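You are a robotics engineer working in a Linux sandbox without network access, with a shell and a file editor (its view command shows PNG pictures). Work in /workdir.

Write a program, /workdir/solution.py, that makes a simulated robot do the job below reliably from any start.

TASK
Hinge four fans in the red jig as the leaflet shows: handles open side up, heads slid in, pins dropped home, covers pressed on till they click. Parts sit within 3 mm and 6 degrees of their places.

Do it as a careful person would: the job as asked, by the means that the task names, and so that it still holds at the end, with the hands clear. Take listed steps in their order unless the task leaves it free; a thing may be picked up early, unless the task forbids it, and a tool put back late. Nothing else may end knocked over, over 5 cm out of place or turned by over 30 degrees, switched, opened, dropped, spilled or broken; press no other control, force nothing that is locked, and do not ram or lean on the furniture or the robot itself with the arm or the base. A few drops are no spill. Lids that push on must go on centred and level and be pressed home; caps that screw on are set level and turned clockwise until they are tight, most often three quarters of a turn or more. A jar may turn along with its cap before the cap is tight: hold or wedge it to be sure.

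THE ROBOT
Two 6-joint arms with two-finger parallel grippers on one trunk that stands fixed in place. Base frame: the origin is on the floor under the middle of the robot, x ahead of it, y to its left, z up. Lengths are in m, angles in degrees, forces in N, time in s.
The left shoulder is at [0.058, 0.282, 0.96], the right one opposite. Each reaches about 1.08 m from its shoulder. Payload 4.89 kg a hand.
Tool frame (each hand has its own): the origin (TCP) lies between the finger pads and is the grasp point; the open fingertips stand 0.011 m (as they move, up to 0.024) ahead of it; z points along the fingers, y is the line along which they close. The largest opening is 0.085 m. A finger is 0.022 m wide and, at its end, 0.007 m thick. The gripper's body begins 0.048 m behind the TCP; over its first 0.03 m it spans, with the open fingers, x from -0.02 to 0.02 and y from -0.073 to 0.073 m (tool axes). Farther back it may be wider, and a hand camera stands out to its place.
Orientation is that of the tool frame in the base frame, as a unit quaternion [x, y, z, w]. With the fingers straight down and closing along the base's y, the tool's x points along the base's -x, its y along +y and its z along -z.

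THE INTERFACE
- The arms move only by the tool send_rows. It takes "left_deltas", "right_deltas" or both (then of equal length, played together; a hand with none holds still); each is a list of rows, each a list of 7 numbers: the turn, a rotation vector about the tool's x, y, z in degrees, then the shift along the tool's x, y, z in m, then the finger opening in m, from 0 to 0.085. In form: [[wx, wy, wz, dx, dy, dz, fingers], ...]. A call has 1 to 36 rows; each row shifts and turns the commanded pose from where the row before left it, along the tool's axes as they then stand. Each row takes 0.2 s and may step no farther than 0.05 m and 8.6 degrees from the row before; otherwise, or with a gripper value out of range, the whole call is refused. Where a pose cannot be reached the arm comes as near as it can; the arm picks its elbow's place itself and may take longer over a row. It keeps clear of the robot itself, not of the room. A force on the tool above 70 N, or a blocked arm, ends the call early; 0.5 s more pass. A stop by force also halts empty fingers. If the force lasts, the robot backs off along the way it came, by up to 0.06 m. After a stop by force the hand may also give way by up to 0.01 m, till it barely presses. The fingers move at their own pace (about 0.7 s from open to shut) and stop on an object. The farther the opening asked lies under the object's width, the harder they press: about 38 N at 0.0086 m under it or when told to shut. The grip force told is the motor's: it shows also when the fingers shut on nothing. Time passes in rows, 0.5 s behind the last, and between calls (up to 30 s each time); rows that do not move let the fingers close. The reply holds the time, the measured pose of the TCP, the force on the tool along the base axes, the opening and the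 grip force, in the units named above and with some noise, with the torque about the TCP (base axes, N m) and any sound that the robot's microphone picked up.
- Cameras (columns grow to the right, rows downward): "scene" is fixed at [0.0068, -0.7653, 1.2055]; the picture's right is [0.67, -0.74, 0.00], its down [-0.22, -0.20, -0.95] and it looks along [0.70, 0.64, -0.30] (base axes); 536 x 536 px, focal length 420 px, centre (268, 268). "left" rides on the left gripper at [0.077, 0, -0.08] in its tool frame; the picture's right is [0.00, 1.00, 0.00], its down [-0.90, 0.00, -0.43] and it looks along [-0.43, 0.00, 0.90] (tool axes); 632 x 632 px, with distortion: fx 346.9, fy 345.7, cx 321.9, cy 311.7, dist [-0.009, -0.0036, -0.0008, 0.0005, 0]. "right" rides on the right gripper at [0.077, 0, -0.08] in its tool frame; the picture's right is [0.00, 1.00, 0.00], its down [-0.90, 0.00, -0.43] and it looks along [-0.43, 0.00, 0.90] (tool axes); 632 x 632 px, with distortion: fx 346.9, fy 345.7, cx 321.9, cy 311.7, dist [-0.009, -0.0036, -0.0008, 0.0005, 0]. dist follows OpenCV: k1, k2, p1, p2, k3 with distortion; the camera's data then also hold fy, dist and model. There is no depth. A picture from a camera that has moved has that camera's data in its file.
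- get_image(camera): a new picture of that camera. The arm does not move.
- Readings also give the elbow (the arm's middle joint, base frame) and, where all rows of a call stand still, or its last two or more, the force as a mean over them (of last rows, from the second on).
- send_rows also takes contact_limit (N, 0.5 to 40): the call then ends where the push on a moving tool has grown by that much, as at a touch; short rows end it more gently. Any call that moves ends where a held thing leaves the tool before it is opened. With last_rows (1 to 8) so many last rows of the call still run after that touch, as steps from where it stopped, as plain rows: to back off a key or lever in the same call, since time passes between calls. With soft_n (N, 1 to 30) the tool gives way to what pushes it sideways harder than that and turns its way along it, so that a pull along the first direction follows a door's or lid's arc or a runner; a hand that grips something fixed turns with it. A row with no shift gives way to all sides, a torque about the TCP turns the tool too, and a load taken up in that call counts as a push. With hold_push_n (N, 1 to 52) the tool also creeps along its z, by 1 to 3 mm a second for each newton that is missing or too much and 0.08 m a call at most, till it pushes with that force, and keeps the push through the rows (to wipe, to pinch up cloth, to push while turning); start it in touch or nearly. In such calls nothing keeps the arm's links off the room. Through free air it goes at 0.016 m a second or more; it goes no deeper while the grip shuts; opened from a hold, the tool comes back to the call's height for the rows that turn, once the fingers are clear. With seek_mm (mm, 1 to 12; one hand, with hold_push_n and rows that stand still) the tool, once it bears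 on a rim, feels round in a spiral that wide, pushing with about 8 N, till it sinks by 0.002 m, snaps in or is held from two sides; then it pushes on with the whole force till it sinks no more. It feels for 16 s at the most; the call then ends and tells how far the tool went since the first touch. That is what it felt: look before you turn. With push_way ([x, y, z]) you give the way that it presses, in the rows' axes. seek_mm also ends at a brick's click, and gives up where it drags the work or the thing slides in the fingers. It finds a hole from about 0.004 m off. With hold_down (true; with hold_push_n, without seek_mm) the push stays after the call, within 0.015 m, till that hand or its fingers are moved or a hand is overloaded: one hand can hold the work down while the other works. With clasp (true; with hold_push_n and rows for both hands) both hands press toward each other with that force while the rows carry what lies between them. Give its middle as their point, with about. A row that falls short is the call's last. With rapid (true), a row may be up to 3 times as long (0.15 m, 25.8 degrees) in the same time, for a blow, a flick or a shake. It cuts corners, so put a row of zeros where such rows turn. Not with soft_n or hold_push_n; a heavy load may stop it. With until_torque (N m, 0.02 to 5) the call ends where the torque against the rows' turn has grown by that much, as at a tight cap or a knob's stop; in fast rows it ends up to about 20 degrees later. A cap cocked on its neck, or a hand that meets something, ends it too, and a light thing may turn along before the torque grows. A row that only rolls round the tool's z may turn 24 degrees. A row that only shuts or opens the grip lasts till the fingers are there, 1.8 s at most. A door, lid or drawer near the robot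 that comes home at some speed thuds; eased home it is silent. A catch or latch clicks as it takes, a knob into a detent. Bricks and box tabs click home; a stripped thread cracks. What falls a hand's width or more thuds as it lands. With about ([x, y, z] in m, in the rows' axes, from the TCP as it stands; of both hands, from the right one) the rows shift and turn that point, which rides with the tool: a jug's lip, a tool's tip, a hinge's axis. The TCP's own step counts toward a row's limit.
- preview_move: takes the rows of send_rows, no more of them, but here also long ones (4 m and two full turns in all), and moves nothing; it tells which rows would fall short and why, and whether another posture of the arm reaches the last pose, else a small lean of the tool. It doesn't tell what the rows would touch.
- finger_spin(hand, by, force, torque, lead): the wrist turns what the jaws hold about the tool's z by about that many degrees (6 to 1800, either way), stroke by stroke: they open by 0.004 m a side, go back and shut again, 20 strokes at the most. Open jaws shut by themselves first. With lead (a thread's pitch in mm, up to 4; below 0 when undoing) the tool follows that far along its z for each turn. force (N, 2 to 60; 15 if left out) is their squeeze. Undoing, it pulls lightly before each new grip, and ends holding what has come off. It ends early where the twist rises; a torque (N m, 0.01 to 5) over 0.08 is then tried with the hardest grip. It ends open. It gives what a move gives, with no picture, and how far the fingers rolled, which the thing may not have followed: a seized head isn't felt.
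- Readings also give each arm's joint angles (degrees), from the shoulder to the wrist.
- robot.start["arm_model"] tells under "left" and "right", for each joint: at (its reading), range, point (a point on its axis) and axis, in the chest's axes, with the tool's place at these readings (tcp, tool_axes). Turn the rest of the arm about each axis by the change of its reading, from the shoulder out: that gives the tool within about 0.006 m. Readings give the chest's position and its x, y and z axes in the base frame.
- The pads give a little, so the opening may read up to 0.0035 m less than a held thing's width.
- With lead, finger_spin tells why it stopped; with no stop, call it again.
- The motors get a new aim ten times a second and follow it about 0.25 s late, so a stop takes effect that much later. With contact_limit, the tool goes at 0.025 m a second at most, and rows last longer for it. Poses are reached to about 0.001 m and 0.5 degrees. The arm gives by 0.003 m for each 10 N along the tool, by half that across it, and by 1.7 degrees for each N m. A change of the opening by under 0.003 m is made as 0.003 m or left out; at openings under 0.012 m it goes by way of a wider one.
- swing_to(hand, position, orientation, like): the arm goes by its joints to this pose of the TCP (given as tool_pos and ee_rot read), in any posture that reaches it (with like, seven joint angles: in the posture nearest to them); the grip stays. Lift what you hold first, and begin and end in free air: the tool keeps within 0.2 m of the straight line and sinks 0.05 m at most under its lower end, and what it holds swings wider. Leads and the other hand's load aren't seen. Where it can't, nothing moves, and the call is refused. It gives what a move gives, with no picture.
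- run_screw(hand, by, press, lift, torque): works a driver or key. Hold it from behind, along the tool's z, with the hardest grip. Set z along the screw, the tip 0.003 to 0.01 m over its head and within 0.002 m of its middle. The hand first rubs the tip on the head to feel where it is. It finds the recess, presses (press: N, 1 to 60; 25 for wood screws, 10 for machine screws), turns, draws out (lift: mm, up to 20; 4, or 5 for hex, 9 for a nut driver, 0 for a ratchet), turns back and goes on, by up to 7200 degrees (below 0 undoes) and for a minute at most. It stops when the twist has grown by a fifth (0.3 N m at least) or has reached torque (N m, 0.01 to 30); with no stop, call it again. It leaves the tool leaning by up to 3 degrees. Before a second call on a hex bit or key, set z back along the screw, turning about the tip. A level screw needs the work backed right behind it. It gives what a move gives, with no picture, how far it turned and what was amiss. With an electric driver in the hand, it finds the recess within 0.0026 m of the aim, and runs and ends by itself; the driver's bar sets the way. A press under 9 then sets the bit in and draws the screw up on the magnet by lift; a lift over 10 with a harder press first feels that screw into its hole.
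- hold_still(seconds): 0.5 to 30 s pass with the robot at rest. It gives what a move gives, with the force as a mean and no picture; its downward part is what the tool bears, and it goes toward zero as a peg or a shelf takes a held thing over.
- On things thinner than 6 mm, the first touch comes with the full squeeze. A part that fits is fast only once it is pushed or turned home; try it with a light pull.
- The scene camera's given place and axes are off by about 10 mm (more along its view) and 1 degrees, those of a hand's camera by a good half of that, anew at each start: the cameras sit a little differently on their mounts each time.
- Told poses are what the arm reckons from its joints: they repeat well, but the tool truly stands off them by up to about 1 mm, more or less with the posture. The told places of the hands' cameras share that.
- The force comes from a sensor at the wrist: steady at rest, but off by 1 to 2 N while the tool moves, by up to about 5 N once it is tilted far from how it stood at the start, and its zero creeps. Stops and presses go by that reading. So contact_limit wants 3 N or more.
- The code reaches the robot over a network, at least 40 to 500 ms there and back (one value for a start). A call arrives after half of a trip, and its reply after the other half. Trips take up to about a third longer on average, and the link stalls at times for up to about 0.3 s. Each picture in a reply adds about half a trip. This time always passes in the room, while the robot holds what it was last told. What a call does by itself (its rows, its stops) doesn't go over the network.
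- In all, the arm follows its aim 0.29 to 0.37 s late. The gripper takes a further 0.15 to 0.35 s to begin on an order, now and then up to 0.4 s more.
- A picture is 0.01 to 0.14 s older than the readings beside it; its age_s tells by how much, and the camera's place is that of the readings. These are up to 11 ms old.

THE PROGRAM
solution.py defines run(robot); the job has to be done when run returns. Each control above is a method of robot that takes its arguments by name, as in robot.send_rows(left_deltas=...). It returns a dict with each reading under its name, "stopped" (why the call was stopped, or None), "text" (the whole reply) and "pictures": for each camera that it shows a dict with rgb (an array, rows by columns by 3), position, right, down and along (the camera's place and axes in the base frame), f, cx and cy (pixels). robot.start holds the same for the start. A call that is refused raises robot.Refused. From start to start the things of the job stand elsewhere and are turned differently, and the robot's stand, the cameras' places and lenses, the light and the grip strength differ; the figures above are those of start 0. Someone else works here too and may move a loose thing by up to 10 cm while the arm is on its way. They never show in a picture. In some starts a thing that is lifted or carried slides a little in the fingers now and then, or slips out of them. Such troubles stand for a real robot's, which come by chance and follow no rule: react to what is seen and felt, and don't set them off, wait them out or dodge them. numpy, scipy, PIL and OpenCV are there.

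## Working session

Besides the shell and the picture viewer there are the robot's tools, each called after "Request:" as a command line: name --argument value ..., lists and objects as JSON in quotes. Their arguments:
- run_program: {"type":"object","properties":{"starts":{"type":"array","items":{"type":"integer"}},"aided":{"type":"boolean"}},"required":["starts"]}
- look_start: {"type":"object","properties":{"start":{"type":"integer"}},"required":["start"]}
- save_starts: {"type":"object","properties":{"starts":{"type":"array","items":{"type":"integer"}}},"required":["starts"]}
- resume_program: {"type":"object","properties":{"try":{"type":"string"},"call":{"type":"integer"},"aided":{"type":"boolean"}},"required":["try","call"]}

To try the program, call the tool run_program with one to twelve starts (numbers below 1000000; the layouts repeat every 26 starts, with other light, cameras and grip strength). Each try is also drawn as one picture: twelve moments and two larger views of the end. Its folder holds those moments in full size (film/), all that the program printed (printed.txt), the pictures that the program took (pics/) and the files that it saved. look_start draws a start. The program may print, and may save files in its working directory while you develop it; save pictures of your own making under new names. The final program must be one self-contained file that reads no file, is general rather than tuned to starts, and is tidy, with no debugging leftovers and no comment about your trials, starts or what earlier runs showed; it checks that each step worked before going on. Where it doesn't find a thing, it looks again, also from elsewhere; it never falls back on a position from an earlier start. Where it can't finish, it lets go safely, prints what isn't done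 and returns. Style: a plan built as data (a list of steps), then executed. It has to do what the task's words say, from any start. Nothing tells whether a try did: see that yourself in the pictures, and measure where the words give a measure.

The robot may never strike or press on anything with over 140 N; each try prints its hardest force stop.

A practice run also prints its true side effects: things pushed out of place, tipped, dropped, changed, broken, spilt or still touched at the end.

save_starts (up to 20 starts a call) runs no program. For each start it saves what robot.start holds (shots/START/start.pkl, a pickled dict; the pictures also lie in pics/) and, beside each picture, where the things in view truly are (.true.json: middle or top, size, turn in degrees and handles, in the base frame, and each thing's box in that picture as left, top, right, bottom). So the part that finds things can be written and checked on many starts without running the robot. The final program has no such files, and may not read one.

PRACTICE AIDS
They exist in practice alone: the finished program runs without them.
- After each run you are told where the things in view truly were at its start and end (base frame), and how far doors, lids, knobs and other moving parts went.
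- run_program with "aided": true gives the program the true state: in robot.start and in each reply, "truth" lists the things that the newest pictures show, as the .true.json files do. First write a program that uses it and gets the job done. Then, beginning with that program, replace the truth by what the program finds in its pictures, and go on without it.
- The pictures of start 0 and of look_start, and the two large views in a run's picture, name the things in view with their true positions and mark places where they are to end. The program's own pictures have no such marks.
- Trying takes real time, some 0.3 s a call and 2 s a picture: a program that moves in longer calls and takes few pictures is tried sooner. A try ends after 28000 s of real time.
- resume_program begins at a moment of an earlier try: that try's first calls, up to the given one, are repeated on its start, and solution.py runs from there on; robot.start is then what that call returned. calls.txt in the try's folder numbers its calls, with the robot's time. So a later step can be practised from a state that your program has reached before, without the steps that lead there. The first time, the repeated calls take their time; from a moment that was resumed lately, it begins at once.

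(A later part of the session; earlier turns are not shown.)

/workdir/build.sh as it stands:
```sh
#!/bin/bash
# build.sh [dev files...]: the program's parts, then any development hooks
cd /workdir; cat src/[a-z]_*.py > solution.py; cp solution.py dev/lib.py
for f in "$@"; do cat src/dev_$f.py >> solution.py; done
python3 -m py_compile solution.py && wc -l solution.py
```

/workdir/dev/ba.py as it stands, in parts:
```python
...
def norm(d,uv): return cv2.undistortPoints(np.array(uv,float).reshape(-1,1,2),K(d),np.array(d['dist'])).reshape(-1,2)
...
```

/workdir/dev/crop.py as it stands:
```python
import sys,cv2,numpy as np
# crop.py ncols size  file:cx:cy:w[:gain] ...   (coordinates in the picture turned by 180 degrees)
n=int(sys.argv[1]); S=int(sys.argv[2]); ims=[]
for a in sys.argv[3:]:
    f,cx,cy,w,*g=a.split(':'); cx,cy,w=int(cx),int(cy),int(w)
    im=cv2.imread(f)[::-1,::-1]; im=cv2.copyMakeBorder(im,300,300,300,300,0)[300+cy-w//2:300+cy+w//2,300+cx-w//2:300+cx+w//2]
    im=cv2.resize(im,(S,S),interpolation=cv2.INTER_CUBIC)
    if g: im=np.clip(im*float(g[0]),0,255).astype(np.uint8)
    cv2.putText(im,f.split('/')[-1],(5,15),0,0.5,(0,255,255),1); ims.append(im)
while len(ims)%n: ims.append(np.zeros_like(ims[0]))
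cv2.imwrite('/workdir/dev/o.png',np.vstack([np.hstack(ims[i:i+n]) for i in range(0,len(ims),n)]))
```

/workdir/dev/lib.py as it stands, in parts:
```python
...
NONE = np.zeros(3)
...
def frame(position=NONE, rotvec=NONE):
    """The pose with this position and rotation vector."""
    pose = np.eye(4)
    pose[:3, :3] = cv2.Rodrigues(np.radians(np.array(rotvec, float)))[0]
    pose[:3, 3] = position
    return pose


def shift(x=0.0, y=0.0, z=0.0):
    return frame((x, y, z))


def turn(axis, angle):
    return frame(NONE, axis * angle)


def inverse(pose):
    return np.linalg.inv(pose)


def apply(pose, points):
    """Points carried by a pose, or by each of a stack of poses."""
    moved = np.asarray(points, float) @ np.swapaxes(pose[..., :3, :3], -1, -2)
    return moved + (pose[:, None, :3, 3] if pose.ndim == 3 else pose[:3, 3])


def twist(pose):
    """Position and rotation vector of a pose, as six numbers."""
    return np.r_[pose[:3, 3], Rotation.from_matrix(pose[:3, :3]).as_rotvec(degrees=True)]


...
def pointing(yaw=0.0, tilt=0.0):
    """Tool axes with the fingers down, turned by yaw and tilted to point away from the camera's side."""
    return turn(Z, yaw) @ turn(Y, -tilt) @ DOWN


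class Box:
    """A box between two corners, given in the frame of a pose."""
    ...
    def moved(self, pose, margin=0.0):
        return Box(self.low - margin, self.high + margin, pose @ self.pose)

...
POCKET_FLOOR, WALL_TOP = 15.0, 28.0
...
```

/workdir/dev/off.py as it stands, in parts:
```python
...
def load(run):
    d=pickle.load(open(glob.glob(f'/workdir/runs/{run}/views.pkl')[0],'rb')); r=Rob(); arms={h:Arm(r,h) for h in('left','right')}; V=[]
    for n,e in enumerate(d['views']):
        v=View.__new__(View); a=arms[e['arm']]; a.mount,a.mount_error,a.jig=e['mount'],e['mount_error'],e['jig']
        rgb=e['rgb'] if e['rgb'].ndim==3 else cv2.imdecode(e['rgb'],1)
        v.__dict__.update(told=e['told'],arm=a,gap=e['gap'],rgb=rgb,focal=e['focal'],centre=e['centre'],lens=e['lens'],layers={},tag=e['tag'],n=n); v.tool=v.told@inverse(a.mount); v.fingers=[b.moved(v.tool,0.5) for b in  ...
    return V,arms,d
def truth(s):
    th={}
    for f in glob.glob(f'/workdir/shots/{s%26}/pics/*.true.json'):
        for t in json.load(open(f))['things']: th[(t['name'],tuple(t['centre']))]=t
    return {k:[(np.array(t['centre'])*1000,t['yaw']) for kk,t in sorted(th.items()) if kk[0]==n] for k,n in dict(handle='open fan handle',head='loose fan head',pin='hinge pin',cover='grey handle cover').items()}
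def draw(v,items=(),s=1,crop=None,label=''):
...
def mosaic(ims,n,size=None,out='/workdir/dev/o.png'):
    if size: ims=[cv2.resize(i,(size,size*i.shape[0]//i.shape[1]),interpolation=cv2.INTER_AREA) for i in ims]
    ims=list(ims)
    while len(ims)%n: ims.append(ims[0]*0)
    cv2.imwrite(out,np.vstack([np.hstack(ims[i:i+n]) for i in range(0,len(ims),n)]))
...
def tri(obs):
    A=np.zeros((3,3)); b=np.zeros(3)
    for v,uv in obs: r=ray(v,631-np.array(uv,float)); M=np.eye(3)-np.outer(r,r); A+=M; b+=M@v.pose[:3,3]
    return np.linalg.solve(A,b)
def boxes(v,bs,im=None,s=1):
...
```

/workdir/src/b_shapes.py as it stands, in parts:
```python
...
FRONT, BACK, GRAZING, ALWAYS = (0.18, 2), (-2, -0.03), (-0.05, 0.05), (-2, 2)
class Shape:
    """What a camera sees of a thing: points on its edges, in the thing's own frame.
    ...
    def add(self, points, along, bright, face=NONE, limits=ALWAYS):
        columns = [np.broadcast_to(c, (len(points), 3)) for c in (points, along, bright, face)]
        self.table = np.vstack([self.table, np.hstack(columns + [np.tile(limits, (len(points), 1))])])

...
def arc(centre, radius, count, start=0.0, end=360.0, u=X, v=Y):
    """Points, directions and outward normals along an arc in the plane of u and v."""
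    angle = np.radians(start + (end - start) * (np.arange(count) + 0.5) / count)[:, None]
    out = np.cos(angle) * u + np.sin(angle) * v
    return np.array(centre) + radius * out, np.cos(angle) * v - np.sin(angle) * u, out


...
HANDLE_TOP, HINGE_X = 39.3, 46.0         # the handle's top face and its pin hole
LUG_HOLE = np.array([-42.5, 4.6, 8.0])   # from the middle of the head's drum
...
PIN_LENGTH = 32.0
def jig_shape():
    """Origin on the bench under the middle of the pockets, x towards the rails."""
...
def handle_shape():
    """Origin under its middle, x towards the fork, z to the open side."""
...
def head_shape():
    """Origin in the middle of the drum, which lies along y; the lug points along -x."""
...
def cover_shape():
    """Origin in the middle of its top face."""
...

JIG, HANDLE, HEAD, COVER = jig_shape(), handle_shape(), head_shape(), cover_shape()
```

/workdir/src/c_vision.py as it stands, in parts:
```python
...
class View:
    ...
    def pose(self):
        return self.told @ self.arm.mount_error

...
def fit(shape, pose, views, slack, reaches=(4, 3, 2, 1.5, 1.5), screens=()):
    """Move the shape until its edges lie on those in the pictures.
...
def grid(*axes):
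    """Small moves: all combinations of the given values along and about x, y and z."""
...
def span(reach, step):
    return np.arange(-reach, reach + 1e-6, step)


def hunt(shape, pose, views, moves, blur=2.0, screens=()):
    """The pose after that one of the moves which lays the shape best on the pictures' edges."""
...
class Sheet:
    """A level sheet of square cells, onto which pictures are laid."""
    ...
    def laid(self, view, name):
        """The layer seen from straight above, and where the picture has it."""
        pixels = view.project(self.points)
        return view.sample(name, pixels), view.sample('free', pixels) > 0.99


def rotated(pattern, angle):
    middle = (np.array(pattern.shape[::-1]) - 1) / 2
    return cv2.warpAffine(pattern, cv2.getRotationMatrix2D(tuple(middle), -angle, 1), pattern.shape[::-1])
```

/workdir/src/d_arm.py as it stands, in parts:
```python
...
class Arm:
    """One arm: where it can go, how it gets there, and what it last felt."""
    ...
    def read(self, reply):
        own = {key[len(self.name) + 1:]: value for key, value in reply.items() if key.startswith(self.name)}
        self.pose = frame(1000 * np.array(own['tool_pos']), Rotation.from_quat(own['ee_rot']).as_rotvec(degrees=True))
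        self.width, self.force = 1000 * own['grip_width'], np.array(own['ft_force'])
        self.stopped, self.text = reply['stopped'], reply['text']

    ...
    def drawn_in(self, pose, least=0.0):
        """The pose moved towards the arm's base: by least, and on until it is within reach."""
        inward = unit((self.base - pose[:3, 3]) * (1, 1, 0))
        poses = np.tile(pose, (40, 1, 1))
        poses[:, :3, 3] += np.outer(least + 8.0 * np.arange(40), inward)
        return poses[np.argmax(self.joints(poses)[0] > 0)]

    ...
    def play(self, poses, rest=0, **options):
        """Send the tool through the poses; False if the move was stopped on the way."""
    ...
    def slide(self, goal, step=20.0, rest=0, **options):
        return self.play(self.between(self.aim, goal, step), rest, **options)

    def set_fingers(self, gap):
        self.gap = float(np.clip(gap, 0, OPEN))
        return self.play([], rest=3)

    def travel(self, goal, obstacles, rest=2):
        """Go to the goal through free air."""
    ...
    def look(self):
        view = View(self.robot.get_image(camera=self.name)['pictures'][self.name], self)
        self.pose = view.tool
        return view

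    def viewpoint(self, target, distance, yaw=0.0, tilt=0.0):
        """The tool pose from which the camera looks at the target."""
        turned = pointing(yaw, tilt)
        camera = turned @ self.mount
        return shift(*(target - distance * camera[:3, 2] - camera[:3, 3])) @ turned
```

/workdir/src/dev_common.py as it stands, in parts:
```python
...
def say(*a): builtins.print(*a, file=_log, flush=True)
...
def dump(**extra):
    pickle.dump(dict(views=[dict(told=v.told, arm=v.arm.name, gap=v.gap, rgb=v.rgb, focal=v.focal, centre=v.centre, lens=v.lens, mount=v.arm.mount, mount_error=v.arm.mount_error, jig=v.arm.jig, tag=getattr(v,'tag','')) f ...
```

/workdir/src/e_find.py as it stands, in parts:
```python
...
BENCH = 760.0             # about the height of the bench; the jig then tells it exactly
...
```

View /workdir/dev/o.png

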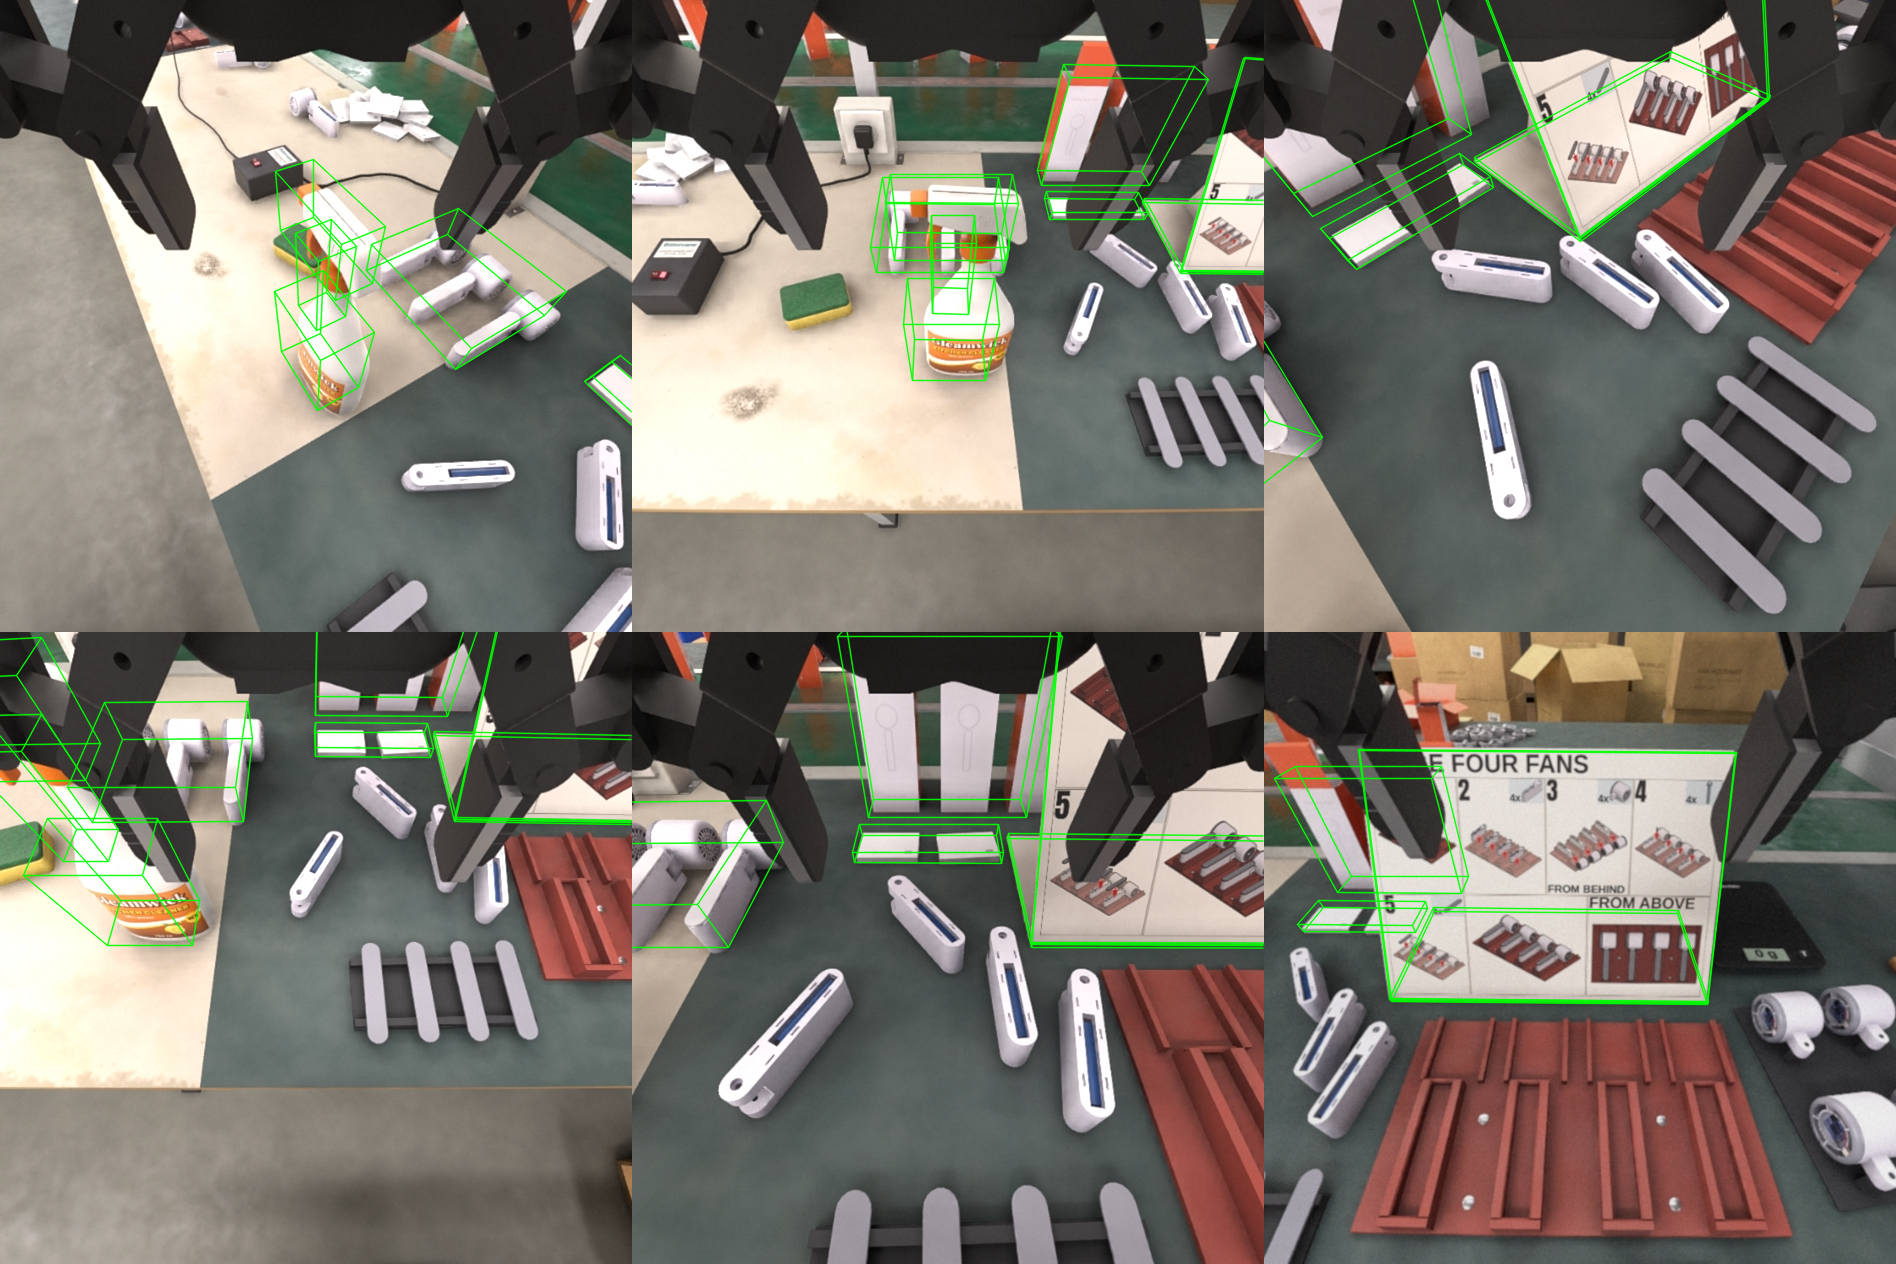

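```bash
cd /workdir/dev; cat > t.py <<'E'
from off import *
V,A,d=load('010_start10'); J=A['left'].jig
for a,b in (((308,198),(287,203)),((368,238),(385,192)),((326,189),(297,189)),((338,278),(349,247))): print(apply(inverse(J),tri([(V[-1],a),(V[-2],b)])))
B=[Box((-20,571,0),(40,669,150),J),Box((-8,602,150),(28,638,235),J),Box((-5,585,200),(25,680,268),J)]
ims=[]
for s in(10,4,7):
    V,A,d=load(f'010_start{s}'); J=A['left'].jig
    B=[Box((-20,571,0),(40,669,150),J),Box((-8,602,150),(28,638,235),J),Box((-5,585,200),(25,680,268),J)]
    ims+=[boxes(V[i],B,s=2)[260:900,400:900] for i in(-1,-2)]
mosaic(ims,6,330)
E
python3 t.py
```

```text
[  9.69 668.4  259.65]
[ 12.31 592.7  271.23]
[ 21.4  661.07 266.4 ]
[  8.   614.72 214.49]
```

View /workdir/dev/o.png

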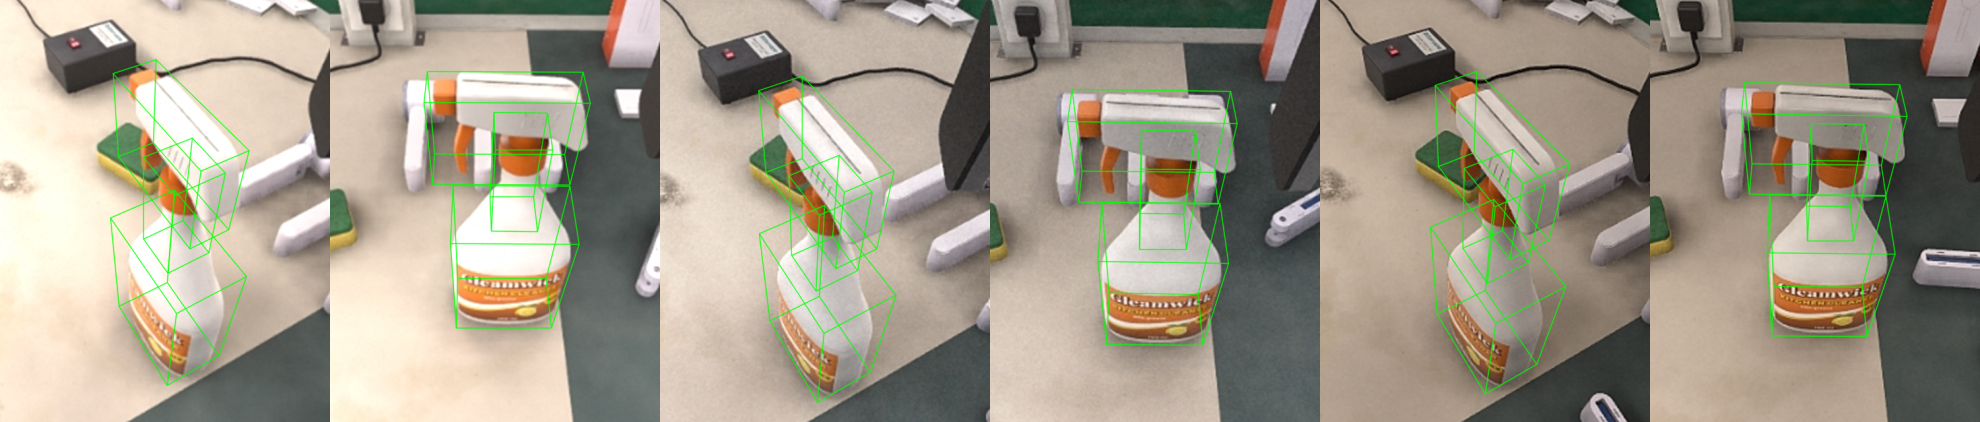

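```bash
cd /workdir/dev; python3 crop.py 4 470 ../runs/007_start0/v_p4.png:309:245:100:1.5 ../runs/007_start0/v_p0.png:309:300:100:1.5 ../runs/007_start0/v_p5.png:316:316:140:1.5 ../runs/007_start0/v_p6.png:316:316:140:1.5; cp o.png o2.png; cat > t.py <<'E'
from off import *
ims=[]
for s in (1,2,3,4,6,7,8,9,10,11,12,13):
    V,A,d=load(f'010_start{s}'); p=truth(s)['pin']
    for v in V[10:12]: ims.append(draw(v,s=4,crop=(p[1][0]+(0,0,8),56)))
mosaic(ims,12,157); a=cv2.imread('o2.png'); b=cv2.imread('o.png'); cv2.imwrite('o.png',np.vstack([a,b[:,:a.shape[1]]]))
E
python3 t.py
```

```text
(no output)
```

View /workdir/dev/o.png

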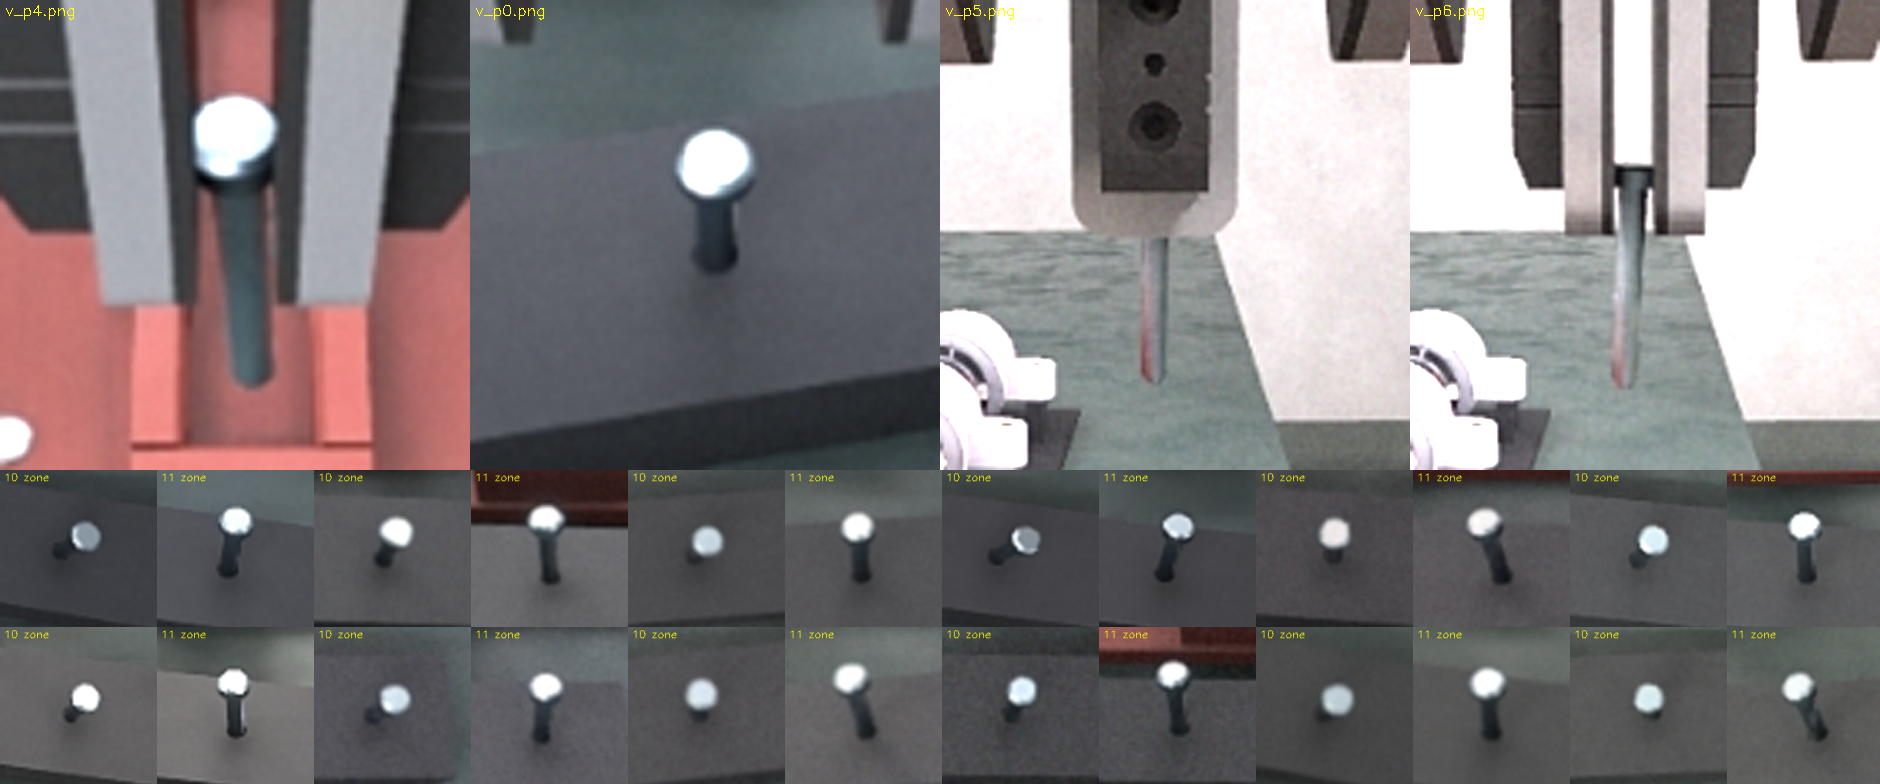

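```bash
cd /workdir; python3 - <<'E'
p='src/b_shapes.py'; s=open(p).read()
s=s.replace('''JIG, HANDLE, HEAD, COVER = jig_shape(), handle_shape(), head_shape(), cover_shape()
''','''def pin_shape():
    """Origin in the middle of its head's top, the shank along -z."""
    pin = Shape('grey', [Box((-3.5, -3.5, -PIN_LENGTH), (3.5, 3.5, 0))], [Box((-2.6, -2.6, -2), (2.6, 2.6, -0.1))])
    points, along, out = arc((0, 0, -0.3), 3.3, 20)
    pin.add(points, along, -out, Z, FRONT)
    for z in np.linspace(-6, 1.5 - PIN_LENGTH, 16):
        points, _, out = arc((0, 0, z), 2.0, 63)
        pin.add(points, NONE, NONE, out, GRAZING)
    points, along, out = arc((0, 0, 0.3 - PIN_LENGTH), 1.8, 16)
    pin.add(points, along, NONE, out, (0.25, 2))
    return pin


JIG, HANDLE, HEAD, PIN, COVER = jig_shape(), handle_shape(), head_shape(), pin_shape(), cover_shape()
''')
open(p,'w').write(s)
p='src/e_find.py'; s=open(p).read()
s+='''def bar(x, y, start, end, radius):
    """Distance from a round-ended bar along x, below zero inside."""
    return np.hypot(x - np.clip(x, start, end), y) - radius


def handle_marks(x, y):
    top, hole = bar(x, y, -46, 46, 10.5), bar(x, y, HINGE_X, HINGE_X, 3.9)
    return np.select([hole < 0, (np.abs(x + 18) < 33) & (np.abs(y) < 4.3), top < 0, top < 4], [-3, -1.2, 1, -0.4])


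def head_marks(x, y):
    lug, drum = bar(x, y, 0, 20, 7.6), (np.abs(x - 38) < 16) & (np.abs(y + 4.6) < 20)
    return np.select([np.hypot(x, y) < 2.6, lug < 0, drum, (lug < 9) & (x < 4)], [-5, 1, 0.2, -0.7])


def pin_marks(x, y):
    return np.select([np.hypot(x, y) < 3.3, np.hypot(x, y) < 4.5, np.hypot(x, y) < 9], [1, 0, -0.2])


def cover_marks(x, y):
    top = bar(x, y, -46, 46, 10.3)
    return np.select([top < 0, top < 2, top < 10], [1, 0, -1])


# A kind of part: its shape; the light and dark marks on a level face of it, with that face's
# middle in the part's frame and its size; the turns to try; how high the part rests on the bench.
Kind = namedtuple('Kind', 'name shape marks middle size turns height')
HANDLES = Kind('handle', HANDLE, handle_marks, (0, 0, HANDLE_TOP), 62, np.arange(0, 360, 5), 0.0)
HEADS = Kind('head', HEAD, head_marks, LUG_HOLE, 60, np.arange(0, 360, 10), 32.0)
PINS = Kind('pin', PIN, pin_marks, NONE, 10, [0], 36.0)
COVERS = Kind('cover', COVER, cover_marks, NONE, 68, np.arange(-90, 90, 5), 17.0)


def likely_places(kind, views, middle, half_x, half_y, count):
    """Poses, the best first, at which the pictures show something like the kind's marks."""
    cell = 1.0 if kind is PINS else 1.5
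    sheet = Sheet(np.add(middle, (0, 0, kind.height + kind.middle[2])), half_x + kind.size, half_y + kind.size, cell)
    layers = [sheet.laid(view, 'grey') for view in views]
    picture = sum(np.sqrt(grey) * seen for grey, seen in layers) / np.maximum(sum(seen for _, seen in layers), 1)
    picture = picture.astype(np.float32)
    axis = cell * span(round(kind.size / cell), 1)
    pattern = kind.marks(*np.meshgrid(axis, axis)).astype(np.float32)
    best, best_turn = np.zeros_like(picture), np.zeros_like(picture)
    for yaw in kind.turns:
        turned = rotated(pattern, yaw)
        weights = np.abs(turned) / np.abs(turned).sum()
        mean, square = cv2.filter2D(picture, -1, weights), cv2.filter2D(picture ** 2, -1, weights)
        signed = turned / np.abs(turned).sum() - weights * turned.sum() / np.abs(turned).sum()
        likeness = cv2.filter2D(picture, -1, signed) / np.sqrt(np.maximum(square - mean ** 2, 0) + 1.0)
        best_turn[likeness > best] = yaw
        best = np.maximum(best, likeness)
    best[(np.abs(sheet.points[..., :2] - middle[:2]) > (half_x, half_y)).any(-1)] = 0
    places = []
    while len(places) < count and best.max() > 0.3:
        row, column = np.unravel_index(best.argmax(), best.shape)
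        places.append((shift(*sheet.points[row, column]) @ turn(Z, best_turn[row, column]) @ shift(*-np.array(kind.middle)), best.max()))
        cv2.circle(best, (int(column), int(row)), int(14 / cell), 0, -1)
    return places


'''
open(p,'w').write(s)
E
./build.sh; cd dev; cat > t.py <<'E'
from off import *
import time
SL={'handle':[3,3,.7,.3,.3,4],'head':[3,3,1,.5,2,8],'pin':[2,2,1,2,2,.01],'cover':[3,3,.7,.3,.3,4]}
for s in (1,2,4,6,8,9,11,13):
    V,A,d=load(f'010_start{s}'); T=truth(s)
    for kind,arm,mid,hx,hy,vs in ((HANDLES,'left',(80,370,0),230,200,V[-8:-2]),(COVERS,'left',(-80,330,0),110,180,[V[-8],V[-7],V[-4]]),(HEADS,'right',(20,-320,0),170,150,V[12:15]),(PINS,'right',(-125,0,0),70,200,V[10:12])):
        J=A[arm].jig; t=time.time(); P=likely_places(kind,vs,apply(J,mid),hx,hy,7); t=time.time()-t; out=[]
        for p,l in P:
            f=fit(kind.shape,p,vs,np.array(SL[kind.name]),(3,2,1.5,1.5))
            c=apply(f.pose,{'head':(-11.3,0,0)}.get(kind.name,(0,0,0))); e=min([np.linalg.norm(c[:2]-q[:2]) for q,_ in T[kind.name]] or [99])
            out.append(f'{l:.2f}/{f.score:.2f}/{e:.1f}')
        print(s,kind.name,round(t,1),' '.join(out))
E
python3 t.py
```

```text
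721 solution.py
1 handle 1.0 0.78/0.97/1.7 0.78/0.99/1.8 0.78/0.99/1.9 0.71/0.96/2.4 0.56/0.59/11.8 0.52/0.57/15.1 0.49/0.55/12.0
1 cover 0.4 0.87/0.96/1.1 0.86/1.00/0.9 0.86/1.00/1.7 0.85/0.92/1.3 0.73/0.54/12.4 0.73/0.59/9.1 0.73/0.56/13.5
1 head 0.4 0.81/0.48/1.6 0.79/0.99/0.5 0.76/0.19/14.0 0.76/0.21/12.5 0.76/0.97/0.7 0.76/0.03/67.2 0.76/0.12/14.9
1 pin 0.0 0.90/0.59/0.6 0.89/0.65/0.7 0.87/0.72/0.6 0.85/0.64/0.5 0.78/0.18/57.6 0.77/0.18/87.0 0.69/0.10/74.8
2 handle 1.0 0.79/0.98/1.1 0.78/0.98/1.1 0.76/0.99/0.5 0.73/0.98/1.1 0.55/0.57/12.9 0.50/0.58/15.1 0.50/0.56/14.0
2 cover 0.4 0.88/1.00/1.0 0.87/0.92/1.6 0.86/1.00/1.3 0.84/0.95/1.4 0.73/0.53/15.1 0.72/0.59/13.6 0.72/0.66/13.9
2 head 0.4 0.80/0.96/1.3 0.80/0.96/0.9 0.77/0.09/12.5 0.76/0.14/17.7 0.76/0.01/86.3 0.75/0.17/13.2 0.75/0.15/14.2
2 pin 0.0 0.92/0.65/0.8 0.91/0.21/59.3 0.90/0.69/0.6 0.89/0.56/0.9 0.86/0.71/0.8 0.72/0.33/24.7 0.72/0.08/43.8
4 handle 1.0 0.81/1.00/1.0 0.81/0.99/0.5 0.80/0.99/0.6 0.77/0.98/0.5 0.58/0.58/13.9 0.55/0.58/13.1 0.53/0.51/14.4
4 cover 0.4 0.87/1.00/0.1 0.87/1.00/0.7 0.86/0.92/0.8 0.85/0.98/0.1 0.74/0.55/10.7 0.73/0.60/11.9 0.73/0.58/13.0
4 head 0.4 0.84/0.96/0.6 0.83/0.99/0.9 0.79/0.97/1.1 0.77/0.99/0.6 0.76/0.12/12.6 0.76/0.19/8.4 0.76/0.18/11.6
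4 pin 0.0 0.91/0.60/0.3 0.90/0.65/1.1 0.89/0.66/0.7 0.87/0.17/44.2 0.81/0.65/1.0 0.79/0.25/112.9 0.64/0.10/61.5
6 handle 1.0 0.84/0.99/0.5 0.83/1.00/0.2 0.82/1.00/0.5 0.80/1.00/0.7 0.57/0.59/14.8 0.57/0.52/13.5 0.55/0.59/13.9
6 cover 0.4 0.87/0.97/0.6 0.87/0.94/0.3 0.85/0.89/0.2 0.84/0.85/0.6 0.73/0.53/11.0 0.73/0.59/12.1 0.73/0.64/11.0
6 head 0.4 0.81/0.97/0.9 0.81/1.00/0.6 0.77/0.18/12.5 0.76/0.02/71.0 0.76/0.96/1.5 0.76/0.18/14.6 0.75/0.13/14.1
6 pin 0.0 0.91/0.64/0.8 0.91/0.59/0.7 0.91/0.67/1.0 0.90/0.25/48.0 0.90/0.60/1.2 0.77/0.21/56.0 0.70/0.16/65.6
8 handle 1.1 0.85/0.99/0.5 0.84/1.00/0.9 0.82/1.00/0.7 0.77/0.98/0.6 0.56/0.57/12.4 0.53/0.56/13.0 0.53/0.56/13.2
8 cover 0.4 0.87/1.00/0.4 0.86/0.98/0.8 0.85/1.00/1.1 0.83/0.87/0.5 0.73/0.57/12.4 0.73/0.59/13.2 0.72/0.55/12.0
8 head 0.4 0.85/0.96/1.1 0.81/0.49/4.0 0.77/0.54/4.6 0.76/0.97/0.2 0.76/0.14/81.1 0.76/0.19/13.5 0.76/0.14/4.8
8 pin 0.0 0.89/0.67/0.8 0.87/0.73/1.0 0.87/0.33/49.1 0.86/0.55/0.2 0.85/0.78/0.3 0.69/0.22/72.0 0.62/0.27/96.3
9 handle 1.0 0.84/1.00/0.9 0.84/1.00/0.8 0.79/1.00/0.7 0.74/1.00/0.9 0.63/0.55/13.9 0.54/0.55/12.7 0.53/0.58/13.8
9 cover 0.4 0.86/0.93/0.6 0.86/0.86/0.3 0.86/1.00/0.2 0.84/0.87/0.4 0.72/0.51/10.8 0.72/0.56/10.2 0.72/0.53/13.2
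9 head 0.4 0.82/0.97/0.8 0.82/0.45/4.3 0.78/0.98/1.3 0.78/0.98/1.0 0.77/0.05/95.5 0.77/0.10/73.8 0.76/0.21/10.8
9 pin 0.0 0.88/0.70/1.4 0.88/0.62/1.5 0.87/0.68/1.7 0.85/0.65/1.1 0.79/0.34/41.8 0.69/0.24/58.6 0.66/0.20/69.3
11 handle 1.0 0.80/0.97/0.5 0.76/0.93/1.0 0.75/0.97/0.9 0.73/0.92/1.1 0.54/0.57/13.4 0.52/0.57/14.0 0.51/0.53/14.1
11 cover 0.4 0.85/0.99/0.8 0.84/0.99/0.6 0.84/0.98/0.7 0.83/0.99/0.7 0.72/0.60/12.0 0.71/0.56/13.8 0.70/0.56/13.6
11 head 0.4 0.87/0.98/0.6 0.84/0.51/3.4 0.81/1.00/0.3 0.81/0.50/4.1 0.77/0.23/6.9 0.77/0.23/10.7 0.76/0.16/12.1
11 pin 0.0 0.92/0.68/1.2 0.91/0.72/0.8 0.91/0.64/0.6 0.91/0.67/1.1 0.78/0.26/32.8 0.77/0.36/31.2 0.71/0.23/47.7
13 handle 1.0 0.82/0.99/0.7 0.80/0.97/1.5 0.75/0.99/1.6 0.72/0.99/0.7 0.56/0.52/12.9 0.55/0.55/14.9 0.55/0.54/36.5
13 cover 0.4 0.87/1.00/1.2 0.87/0.99/0.9 0.86/0.97/1.1 0.85/0.93/0.2 0.74/0.52/11.9 0.73/0.59/10.1 0.73/0.61/10.9
13 head 0.4 0.81/0.98/0.9 0.79/0.96/0.7 0.77/0.20/14.6 0.76/0.27/19.7 0.76/0.11/13.2 0.76/0.17/17.3 0.76/0.93/0.9
13 pin 0.0 0.92/0.54/1.0 0.90/0.66/1.0 0.90/0.60/1.1 0.87/0.72/0.9 0.86/0.33/48.0 0.66/0.10/63.8 0.59/0.22/73.3
```

```bash
cd /workdir; python3 - <<'E'
p='src/e_find.py'; s=open(p).read()
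a=s.index('def head_marks'); b=s.index('def pin_marks')
s=s[:a]+'''def head_marks(x, y):
    lug, hole = bar(x, y, 0, 12, 7.0), np.hypot(x, y)
    return np.select([hole < 2.2, hole < 3.4, lug < 0, (lug < 7) & (x < 6)], [-14, 0, 1, -0.25])


'''+s[b:]
s=s.replace("LUG_HOLE, 60, np.arange(0, 360, 10), 32.0)","LUG_HOLE, 22, np.arange(0, 360, 15), 32.0)").replace("cell = 1.0 if kind is PINS else 1.5","cell = 1.0 if kind.size < 30 else 1.5")
open(p,'w').write(s)
E
./build.sh; cd dev; cat > t.py <<'E'
from off import *
import time
SL={'handle':[3,3,.7,.3,.3,4],'head':[3,3,1,.5,2,8],'pin':[2,2,1,2,2,.01],'cover':[3,3,.7,.3,.3,4]}
for s in (1,2,3,4,6,7,8,9,10,11,12,13):
    V,A,d=load(f'010_start{s}'); T=truth(s)
    for kind,arm,mid,hx,hy,vs in ((HEADS,'right',(20,-320,0),170,150,V[12:15]),):
        J=A[arm].jig; t=time.time(); P=likely_places(kind,vs,apply(J,mid),hx,hy,7); out=[]
        for p,l in P:
            m=shift(*LUG_HOLE); p=hunt(HEAD,p,vs,m@grid(span(2,1),span(2,1),[0],[0],[0],span(30,2))@inverse(m),1.5)
            f=fit(kind.shape,p,vs,np.array(SL[kind.name]),(3,2,1.5,1.5))
            c=apply(f.pose,{'head':(-11.3,0,0)}.get(kind.name,(0,0,0))); e=min([np.linalg.norm(c[:2]-q[:2]) for q,_ in T[kind.name]] or [99])
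            out.append(f'{l:.2f}/{f.score:.2f}/{e:.1f}')
        print(s,kind.name,round(time.time()-t,1),' '.join(out))
E
python3 t.py
```

```text
721 solution.py
1 head 0.7 0.85/0.97/0.7 0.82/0.99/0.5 0.82/0.96/0.7 0.78/0.99/0.5 0.71/0.22/7.2 0.71/0.12/34.0 0.71/0.01/78.9
2 head 0.7 0.84/0.96/1.3 0.81/0.97/0.9 0.78/0.96/1.0 0.78/0.97/0.9 0.72/0.12/16.9 0.72/0.20/8.7 0.71/0.13/15.2
3 head 0.7 0.87/0.97/0.5 0.83/0.98/0.6 0.80/0.96/0.4 0.80/0.98/0.7 0.72/0.16/9.5 0.71/0.13/55.9 0.71/0.14/16.7
4 head 0.7 0.89/0.99/0.9 0.88/0.96/0.6 0.85/0.97/1.1 0.81/0.99/0.6 0.72/0.14/9.3 0.72/0.13/14.2 0.71/0.18/13.6
6 head 0.7 0.84/0.97/0.9 0.83/0.96/1.5 0.83/1.00/0.6 0.79/0.99/1.3 0.72/0.01/84.0 0.72/0.23/10.7 0.71/0.21/16.6
7 head 0.7 0.87/0.96/0.9 0.86/0.95/0.4 0.84/0.95/0.6 0.82/0.98/1.1 0.73/0.15/8.7 0.72/0.22/10.3 0.72/0.09/90.6
8 head 0.7 0.86/0.96/1.1 0.85/0.99/0.4 0.81/0.97/0.9 0.80/0.97/0.2 0.72/0.17/9.1 0.72/0.23/38.4 0.72/0.21/8.0
9 head 0.7 0.89/0.96/1.2 0.85/0.97/0.8 0.81/0.98/1.3 0.80/0.98/1.0 0.72/0.16/14.8 0.71/0.02/78.8 0.71/0.14/15.1
10 head 0.7 0.82/0.96/0.5 0.81/0.93/1.5 0.79/0.90/0.7 0.76/0.91/1.5 0.71/0.00/87.8 0.71/0.14/13.8 0.71/0.18/9.1
11 head 0.6 0.90/0.97/0.4 0.87/0.98/0.6 0.84/1.00/0.3 0.83/0.98/0.7 0.73/0.21/9.8 0.72/0.18/14.1 0.72/0.15/8.4
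12 head 0.7 0.86/0.95/0.5 0.85/0.95/0.1 0.83/0.97/0.6 0.80/0.95/0.5 0.72/0.20/15.5 0.71/0.17/10.1 0.71/0.13/10.7
13 head 0.7 0.85/0.98/0.9 0.80/0.96/0.7 0.80/0.93/0.9 0.78/0.96/1.0 0.72/0.13/80.9 0.72/0.10/48.4 0.72/0.20/9.2
```

```bash
cd /workdir; cat > src/dev_phys.py <<'E'
def tell(a, what):
    say(what, 'pos', a.pose[:3,3], 'aim-pos', a.aim[:3,3]-a.pose[:3,3], 'F', a.force, 'w', round(a.width,1), 'stop', a.stopped, [l for l in a.text.split('\n') if not l.startswith(('left_','right_','chest','t:'))])
def snap(a, tag):
    v = a.look(); v.tag = tag; return v
def setup(robot):
    L, R = Arm(robot, 'left'), Arm(robot, 'right')
    R.mount = L.mount = shift(77,0,-79.5)@turn(Y,-25.46)@turn(Z,90)
    R.mount_error = frame([-0.13,-3.54,5.01],[0.086,0.066,0.149]); L.mount_error = frame([0.80,-1.60,4.12],[0.29,0.05,0.37])
    R.jig = frame([809.4,-170.5,760],[0,0,-0.06]); L.jig = frame([811,-169.3,760.6],[0,0,0.29])
    return L, R
def run(robot):
    L, R = setup(robot); a = R; J = a.jig
    obs = [Box((400,-2000,0),(2000,2000,BENCH+45)), Box((0,-176,0),(3,244,300),J@shift(176,0,4)@turn(Y,30))]
    L.travel(L.home, obs)
    # handle
    P = shift(914,118,760); G = shift(-10,0,HANDLE_TOP+5) @ pointing(0,25)
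    a.gap = 40; a.travel(a.drawn_in(shift(z=50)@P@G), obs); v = snap(a,'handle'); f = fit(HANDLE,P,[v],np.array([3,3,.5,.3,.3,3])); P = f.pose; say(twist(P), f.score)
    a.slide(P@G, rest=1); tell(a,'at'); a.set_fingers(0); tell(a,'shut')
    a.slide(a.drawn_in(shift(z=50)@P@G)); goal = J@shift(0,-45,POCKET_FLOOR)
    a.travel(shift(z=45)@goal@G, obs); a.slide(shift(z=17)@goal@G, rest=2); tell(a,'hover')
    v = snap(a,'held'); f = fit(HANDLE,v.tool@inverse(G),[v],np.array([4,.7,4,1,5,1])); say('held', twist(G@inverse(v.tool)@f.pose), f.score); G = inverse(f.pose)@v.tool
    fj = fit(JIG,J,[v],np.array([1,1,.5,.1,.1,.2]),screens=[b.moved(f.pose,1) for b in HANDLE.solids]); say('jig', twist(inverse(J)@fj.pose), fj.score, fj.count); goal = fj.pose@shift(0,-45,POCKET_FLOOR)
    a.slide(shift(z=14)@goal@G, rest=1); tell(a,'over')
    a.slide(shift(z=-1.5)@goal@G, step=4, contact_limit=8); tell(a,'down'); say('left', twist(inverse(goal@G)@a.pose))
    a.play([], rest=2); tell(a,'rest'); a.set_fingers(36); tell(a,'open'); a.slide(shift(z=50)@a.aim, rest=2); tell(a,'up')
    v = snap(a,'seated'); f = fit(HANDLE,goal,[v],np.array([2,2,2,1,1,1])); say('seated', twist(inverse(goal)@f.pose), f.score); H = f.pose
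    # head
    P = shift(792.3,-412.4,792)@turn(Z,-2); G = shift(0,0,10) @ pointing(0,10)
    a.gap = 72; a.travel(shift(z=60)@P@G, obs); v = snap(a,'head'); f = fit(HEAD,P,[v],np.array([3,3,1,.5,2,3])); P = f.pose; say(twist(P), f.score)
    a.slide(P@G, rest=1); tell(a,'at'); a.set_fingers(0); tell(a,'shut'); a.slide(shift(z=70)@P@G)
    goal = H@shift(HINGE_X-LUG_HOLE[0],-LUG_HOLE[1],19.3); out = shift(24,0,0)
    a.travel(shift(z=70)@goal@out@G, obs); a.slide(shift(z=14)@goal@out@G, rest=2); tell(a,'hover')
    v = snap(a,'held'); f = fit(HEAD,v.tool@inverse(G),[v],np.array([4,.7,4,1,5,1])); say('held', twist(G@inverse(v.tool)@f.pose), f.score); G = inverse(f.pose)@v.tool
    fh = fit(HANDLE,H,[v],np.array([1,1,.5,.3,.3,.5])); say('handle', twist(inverse(H)@fh.pose), fh.score); H = fh.pose; goal = H@shift(HINGE_X-LUG_HOLE[0],-LUG_HOLE[1],19.3)
    a.slide(shift(z=-1)@goal@out@G, step=4, contact_limit=5); tell(a,'down'); say('left', twist(inverse(goal@out)@a.pose@inverse(G)))
    a.slide(shift(z=.5)@goal@out@G, rest=2); tell(a,'level'); snap(a,'before slide'); say('left', twist(inverse(goal@out)@a.pose@inverse(G)))
    a.slide(goal@shift(-3,0,.5)@G, step=4, contact_limit=6); tell(a,'slid'); say('left', twist(inverse(goal)@a.pose@inverse(G))); snap(a,'slid')
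    a.slide(goal@shift(0,0,.3)@G, rest=2); tell(a,'back'); say('left', twist(inverse(goal)@a.pose@inverse(G)))
    a.set_fingers(68); tell(a,'open'); a.slide(shift(z=60)@a.aim, rest=2); v = snap(a,'joined')
    fh = fit(HANDLE,H,[v],np.array([1,1,.5,.3,.3,.5])); f = fit(HEAD,goal,[v],np.array([2,2,1,1,2,2]),screens=[b.moved(H,.3) for b in HANDLE.solids]); say('handle', twist(inverse(H)@fh.pose), fh.score, 'head', twist(inverse(goal)@f.pose), f.score)
    a.gap = 85; a.travel(a.viewpoint(apply(H,(HINGE_X,0,39)),170,0,-25), obs); snap(a,'hole')
    dump(H=H)
E
./build.sh common phys
```

```text
774 solution.py
```

Request:
run_program --starts '[0]'

```text
start 0: the program crashed; ended at 54 s after 32 calls; force stops 0; side effects: none; picture: runs/011_start0/film.png
truly, at the start (base frame, m): open fan handle middle [0.908, 0.061, 0.779], turned 168.0 degrees; loose fan head middle [0.781, -0.412, 0.792], turned -2.0 degrees; hinge pin middle [0.685, -0.184, 0.78], turned -80.0 degrees; open fan handle middle [0.914, 0.118, 0.779], turned 0.0 degrees; loose fan head middle [0.906, -0.418, 0.792], turned -2.0 degrees; hinge pin middle [0.691, -0.224, 0.78], turned -80.0 degrees; open fan handle middle [1.023, 0.201, 0.779], turned 62.0 degrees; loose fan head middle [0.778, -0.502, 0.792], turned -2.0 degrees; hinge pin middle [0.698, -0.263, 0.78], turned -80.0 degrees; open fan handle middle [0.918, 0.305, 0.779], turned 175.0 degrees; loose fan head middle [0.902, -0.508, 0.792], turned -2.0 degrees; hinge pin middle [0.705, -0.303, 0.78], turned -80.0 degrees; grey handle cover middle [0.739, 0.076, 0.774], turned 2.0 degrees; grey handle cover middle [0.738, 0.127, 0.774], turned 2.0 degrees; grey handle cover middle [0.736, 0.178, 0.774],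 turned 2.0 degrees; grey handle cover middle [0.735, 0.229, 0.774], turned 1.0 degrees
truly, at the end (base frame, m): open fan handle middle [0.908, 0.061, 0.779], turned 168.0 degrees; loose fan head middle [0.887, -0.22, 0.794], turned 0.0 degrees; open fan handle middle [0.808, -0.216, 0.794], turned 0.0 degrees; loose fan head middle [0.906, -0.418, 0.792], turned -2.0 degrees; open fan handle middle [1.023, 0.201, 0.779], turned 62.0 degrees; loose fan head middle [0.778, -0.502, 0.792], turned -2.0 degrees; open fan handle middle [0.918, 0.305, 0.779], turned 175.0 degrees; loose fan head middle [0.902, -0.508, 0.792], turned -2.0 degrees; grey handle cover middle [0.739, 0.076, 0.774], turned 2.0 degrees; grey handle cover middle [0.738, 0.127, 0.774], turned 2.0 degrees; grey handle cover middle [0.736, 0.178, 0.774], turned 2.0 degrees; grey handle cover middle [0.735, 0.229, 0.774], turned 1.0 degrees; hinge leaflet middle [1.084, -0.135, 0.893], turned -90.0 degrees; pin block middle [0.695, -0.244, 0.769], turned -80.0 degrees; head rest middle [0.843, -0.46, 0.772], turned -92.0 degrees; kitchen scale middle [1.15, -0.45, 0.769], turned -90.0 degrees
truly, parts that move: spray bottle trigger turns from 0 (shut) to 20 (open) degrees: -0 at the start, -0 to -0 on the way, -0 at the end; kitchen scale tare button slides from 0 (shut) to 2 (open) mm: -0 at the start, -0 to -0 on the way, -0 at the end
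Traceback (most recent call last):
  File "solution.py", line 773, in run
    a.gap = 85; a.travel(a.viewpoint(apply(H,(HINGE_X,0,39)),170,0,-25), obs); snap(a,'hole')
                ~~~~~~~~^^^^^^^^^^^^^^^^^^^^^^^^^^^^^^^^^^^^^^^^^^^^^^^^^^^^^
  File "solution.py", line 598, in travel
    raise Trouble(f'the {self.name} arm finds no free way')
<run_path>.Trouble: the right arm finds no free way
```

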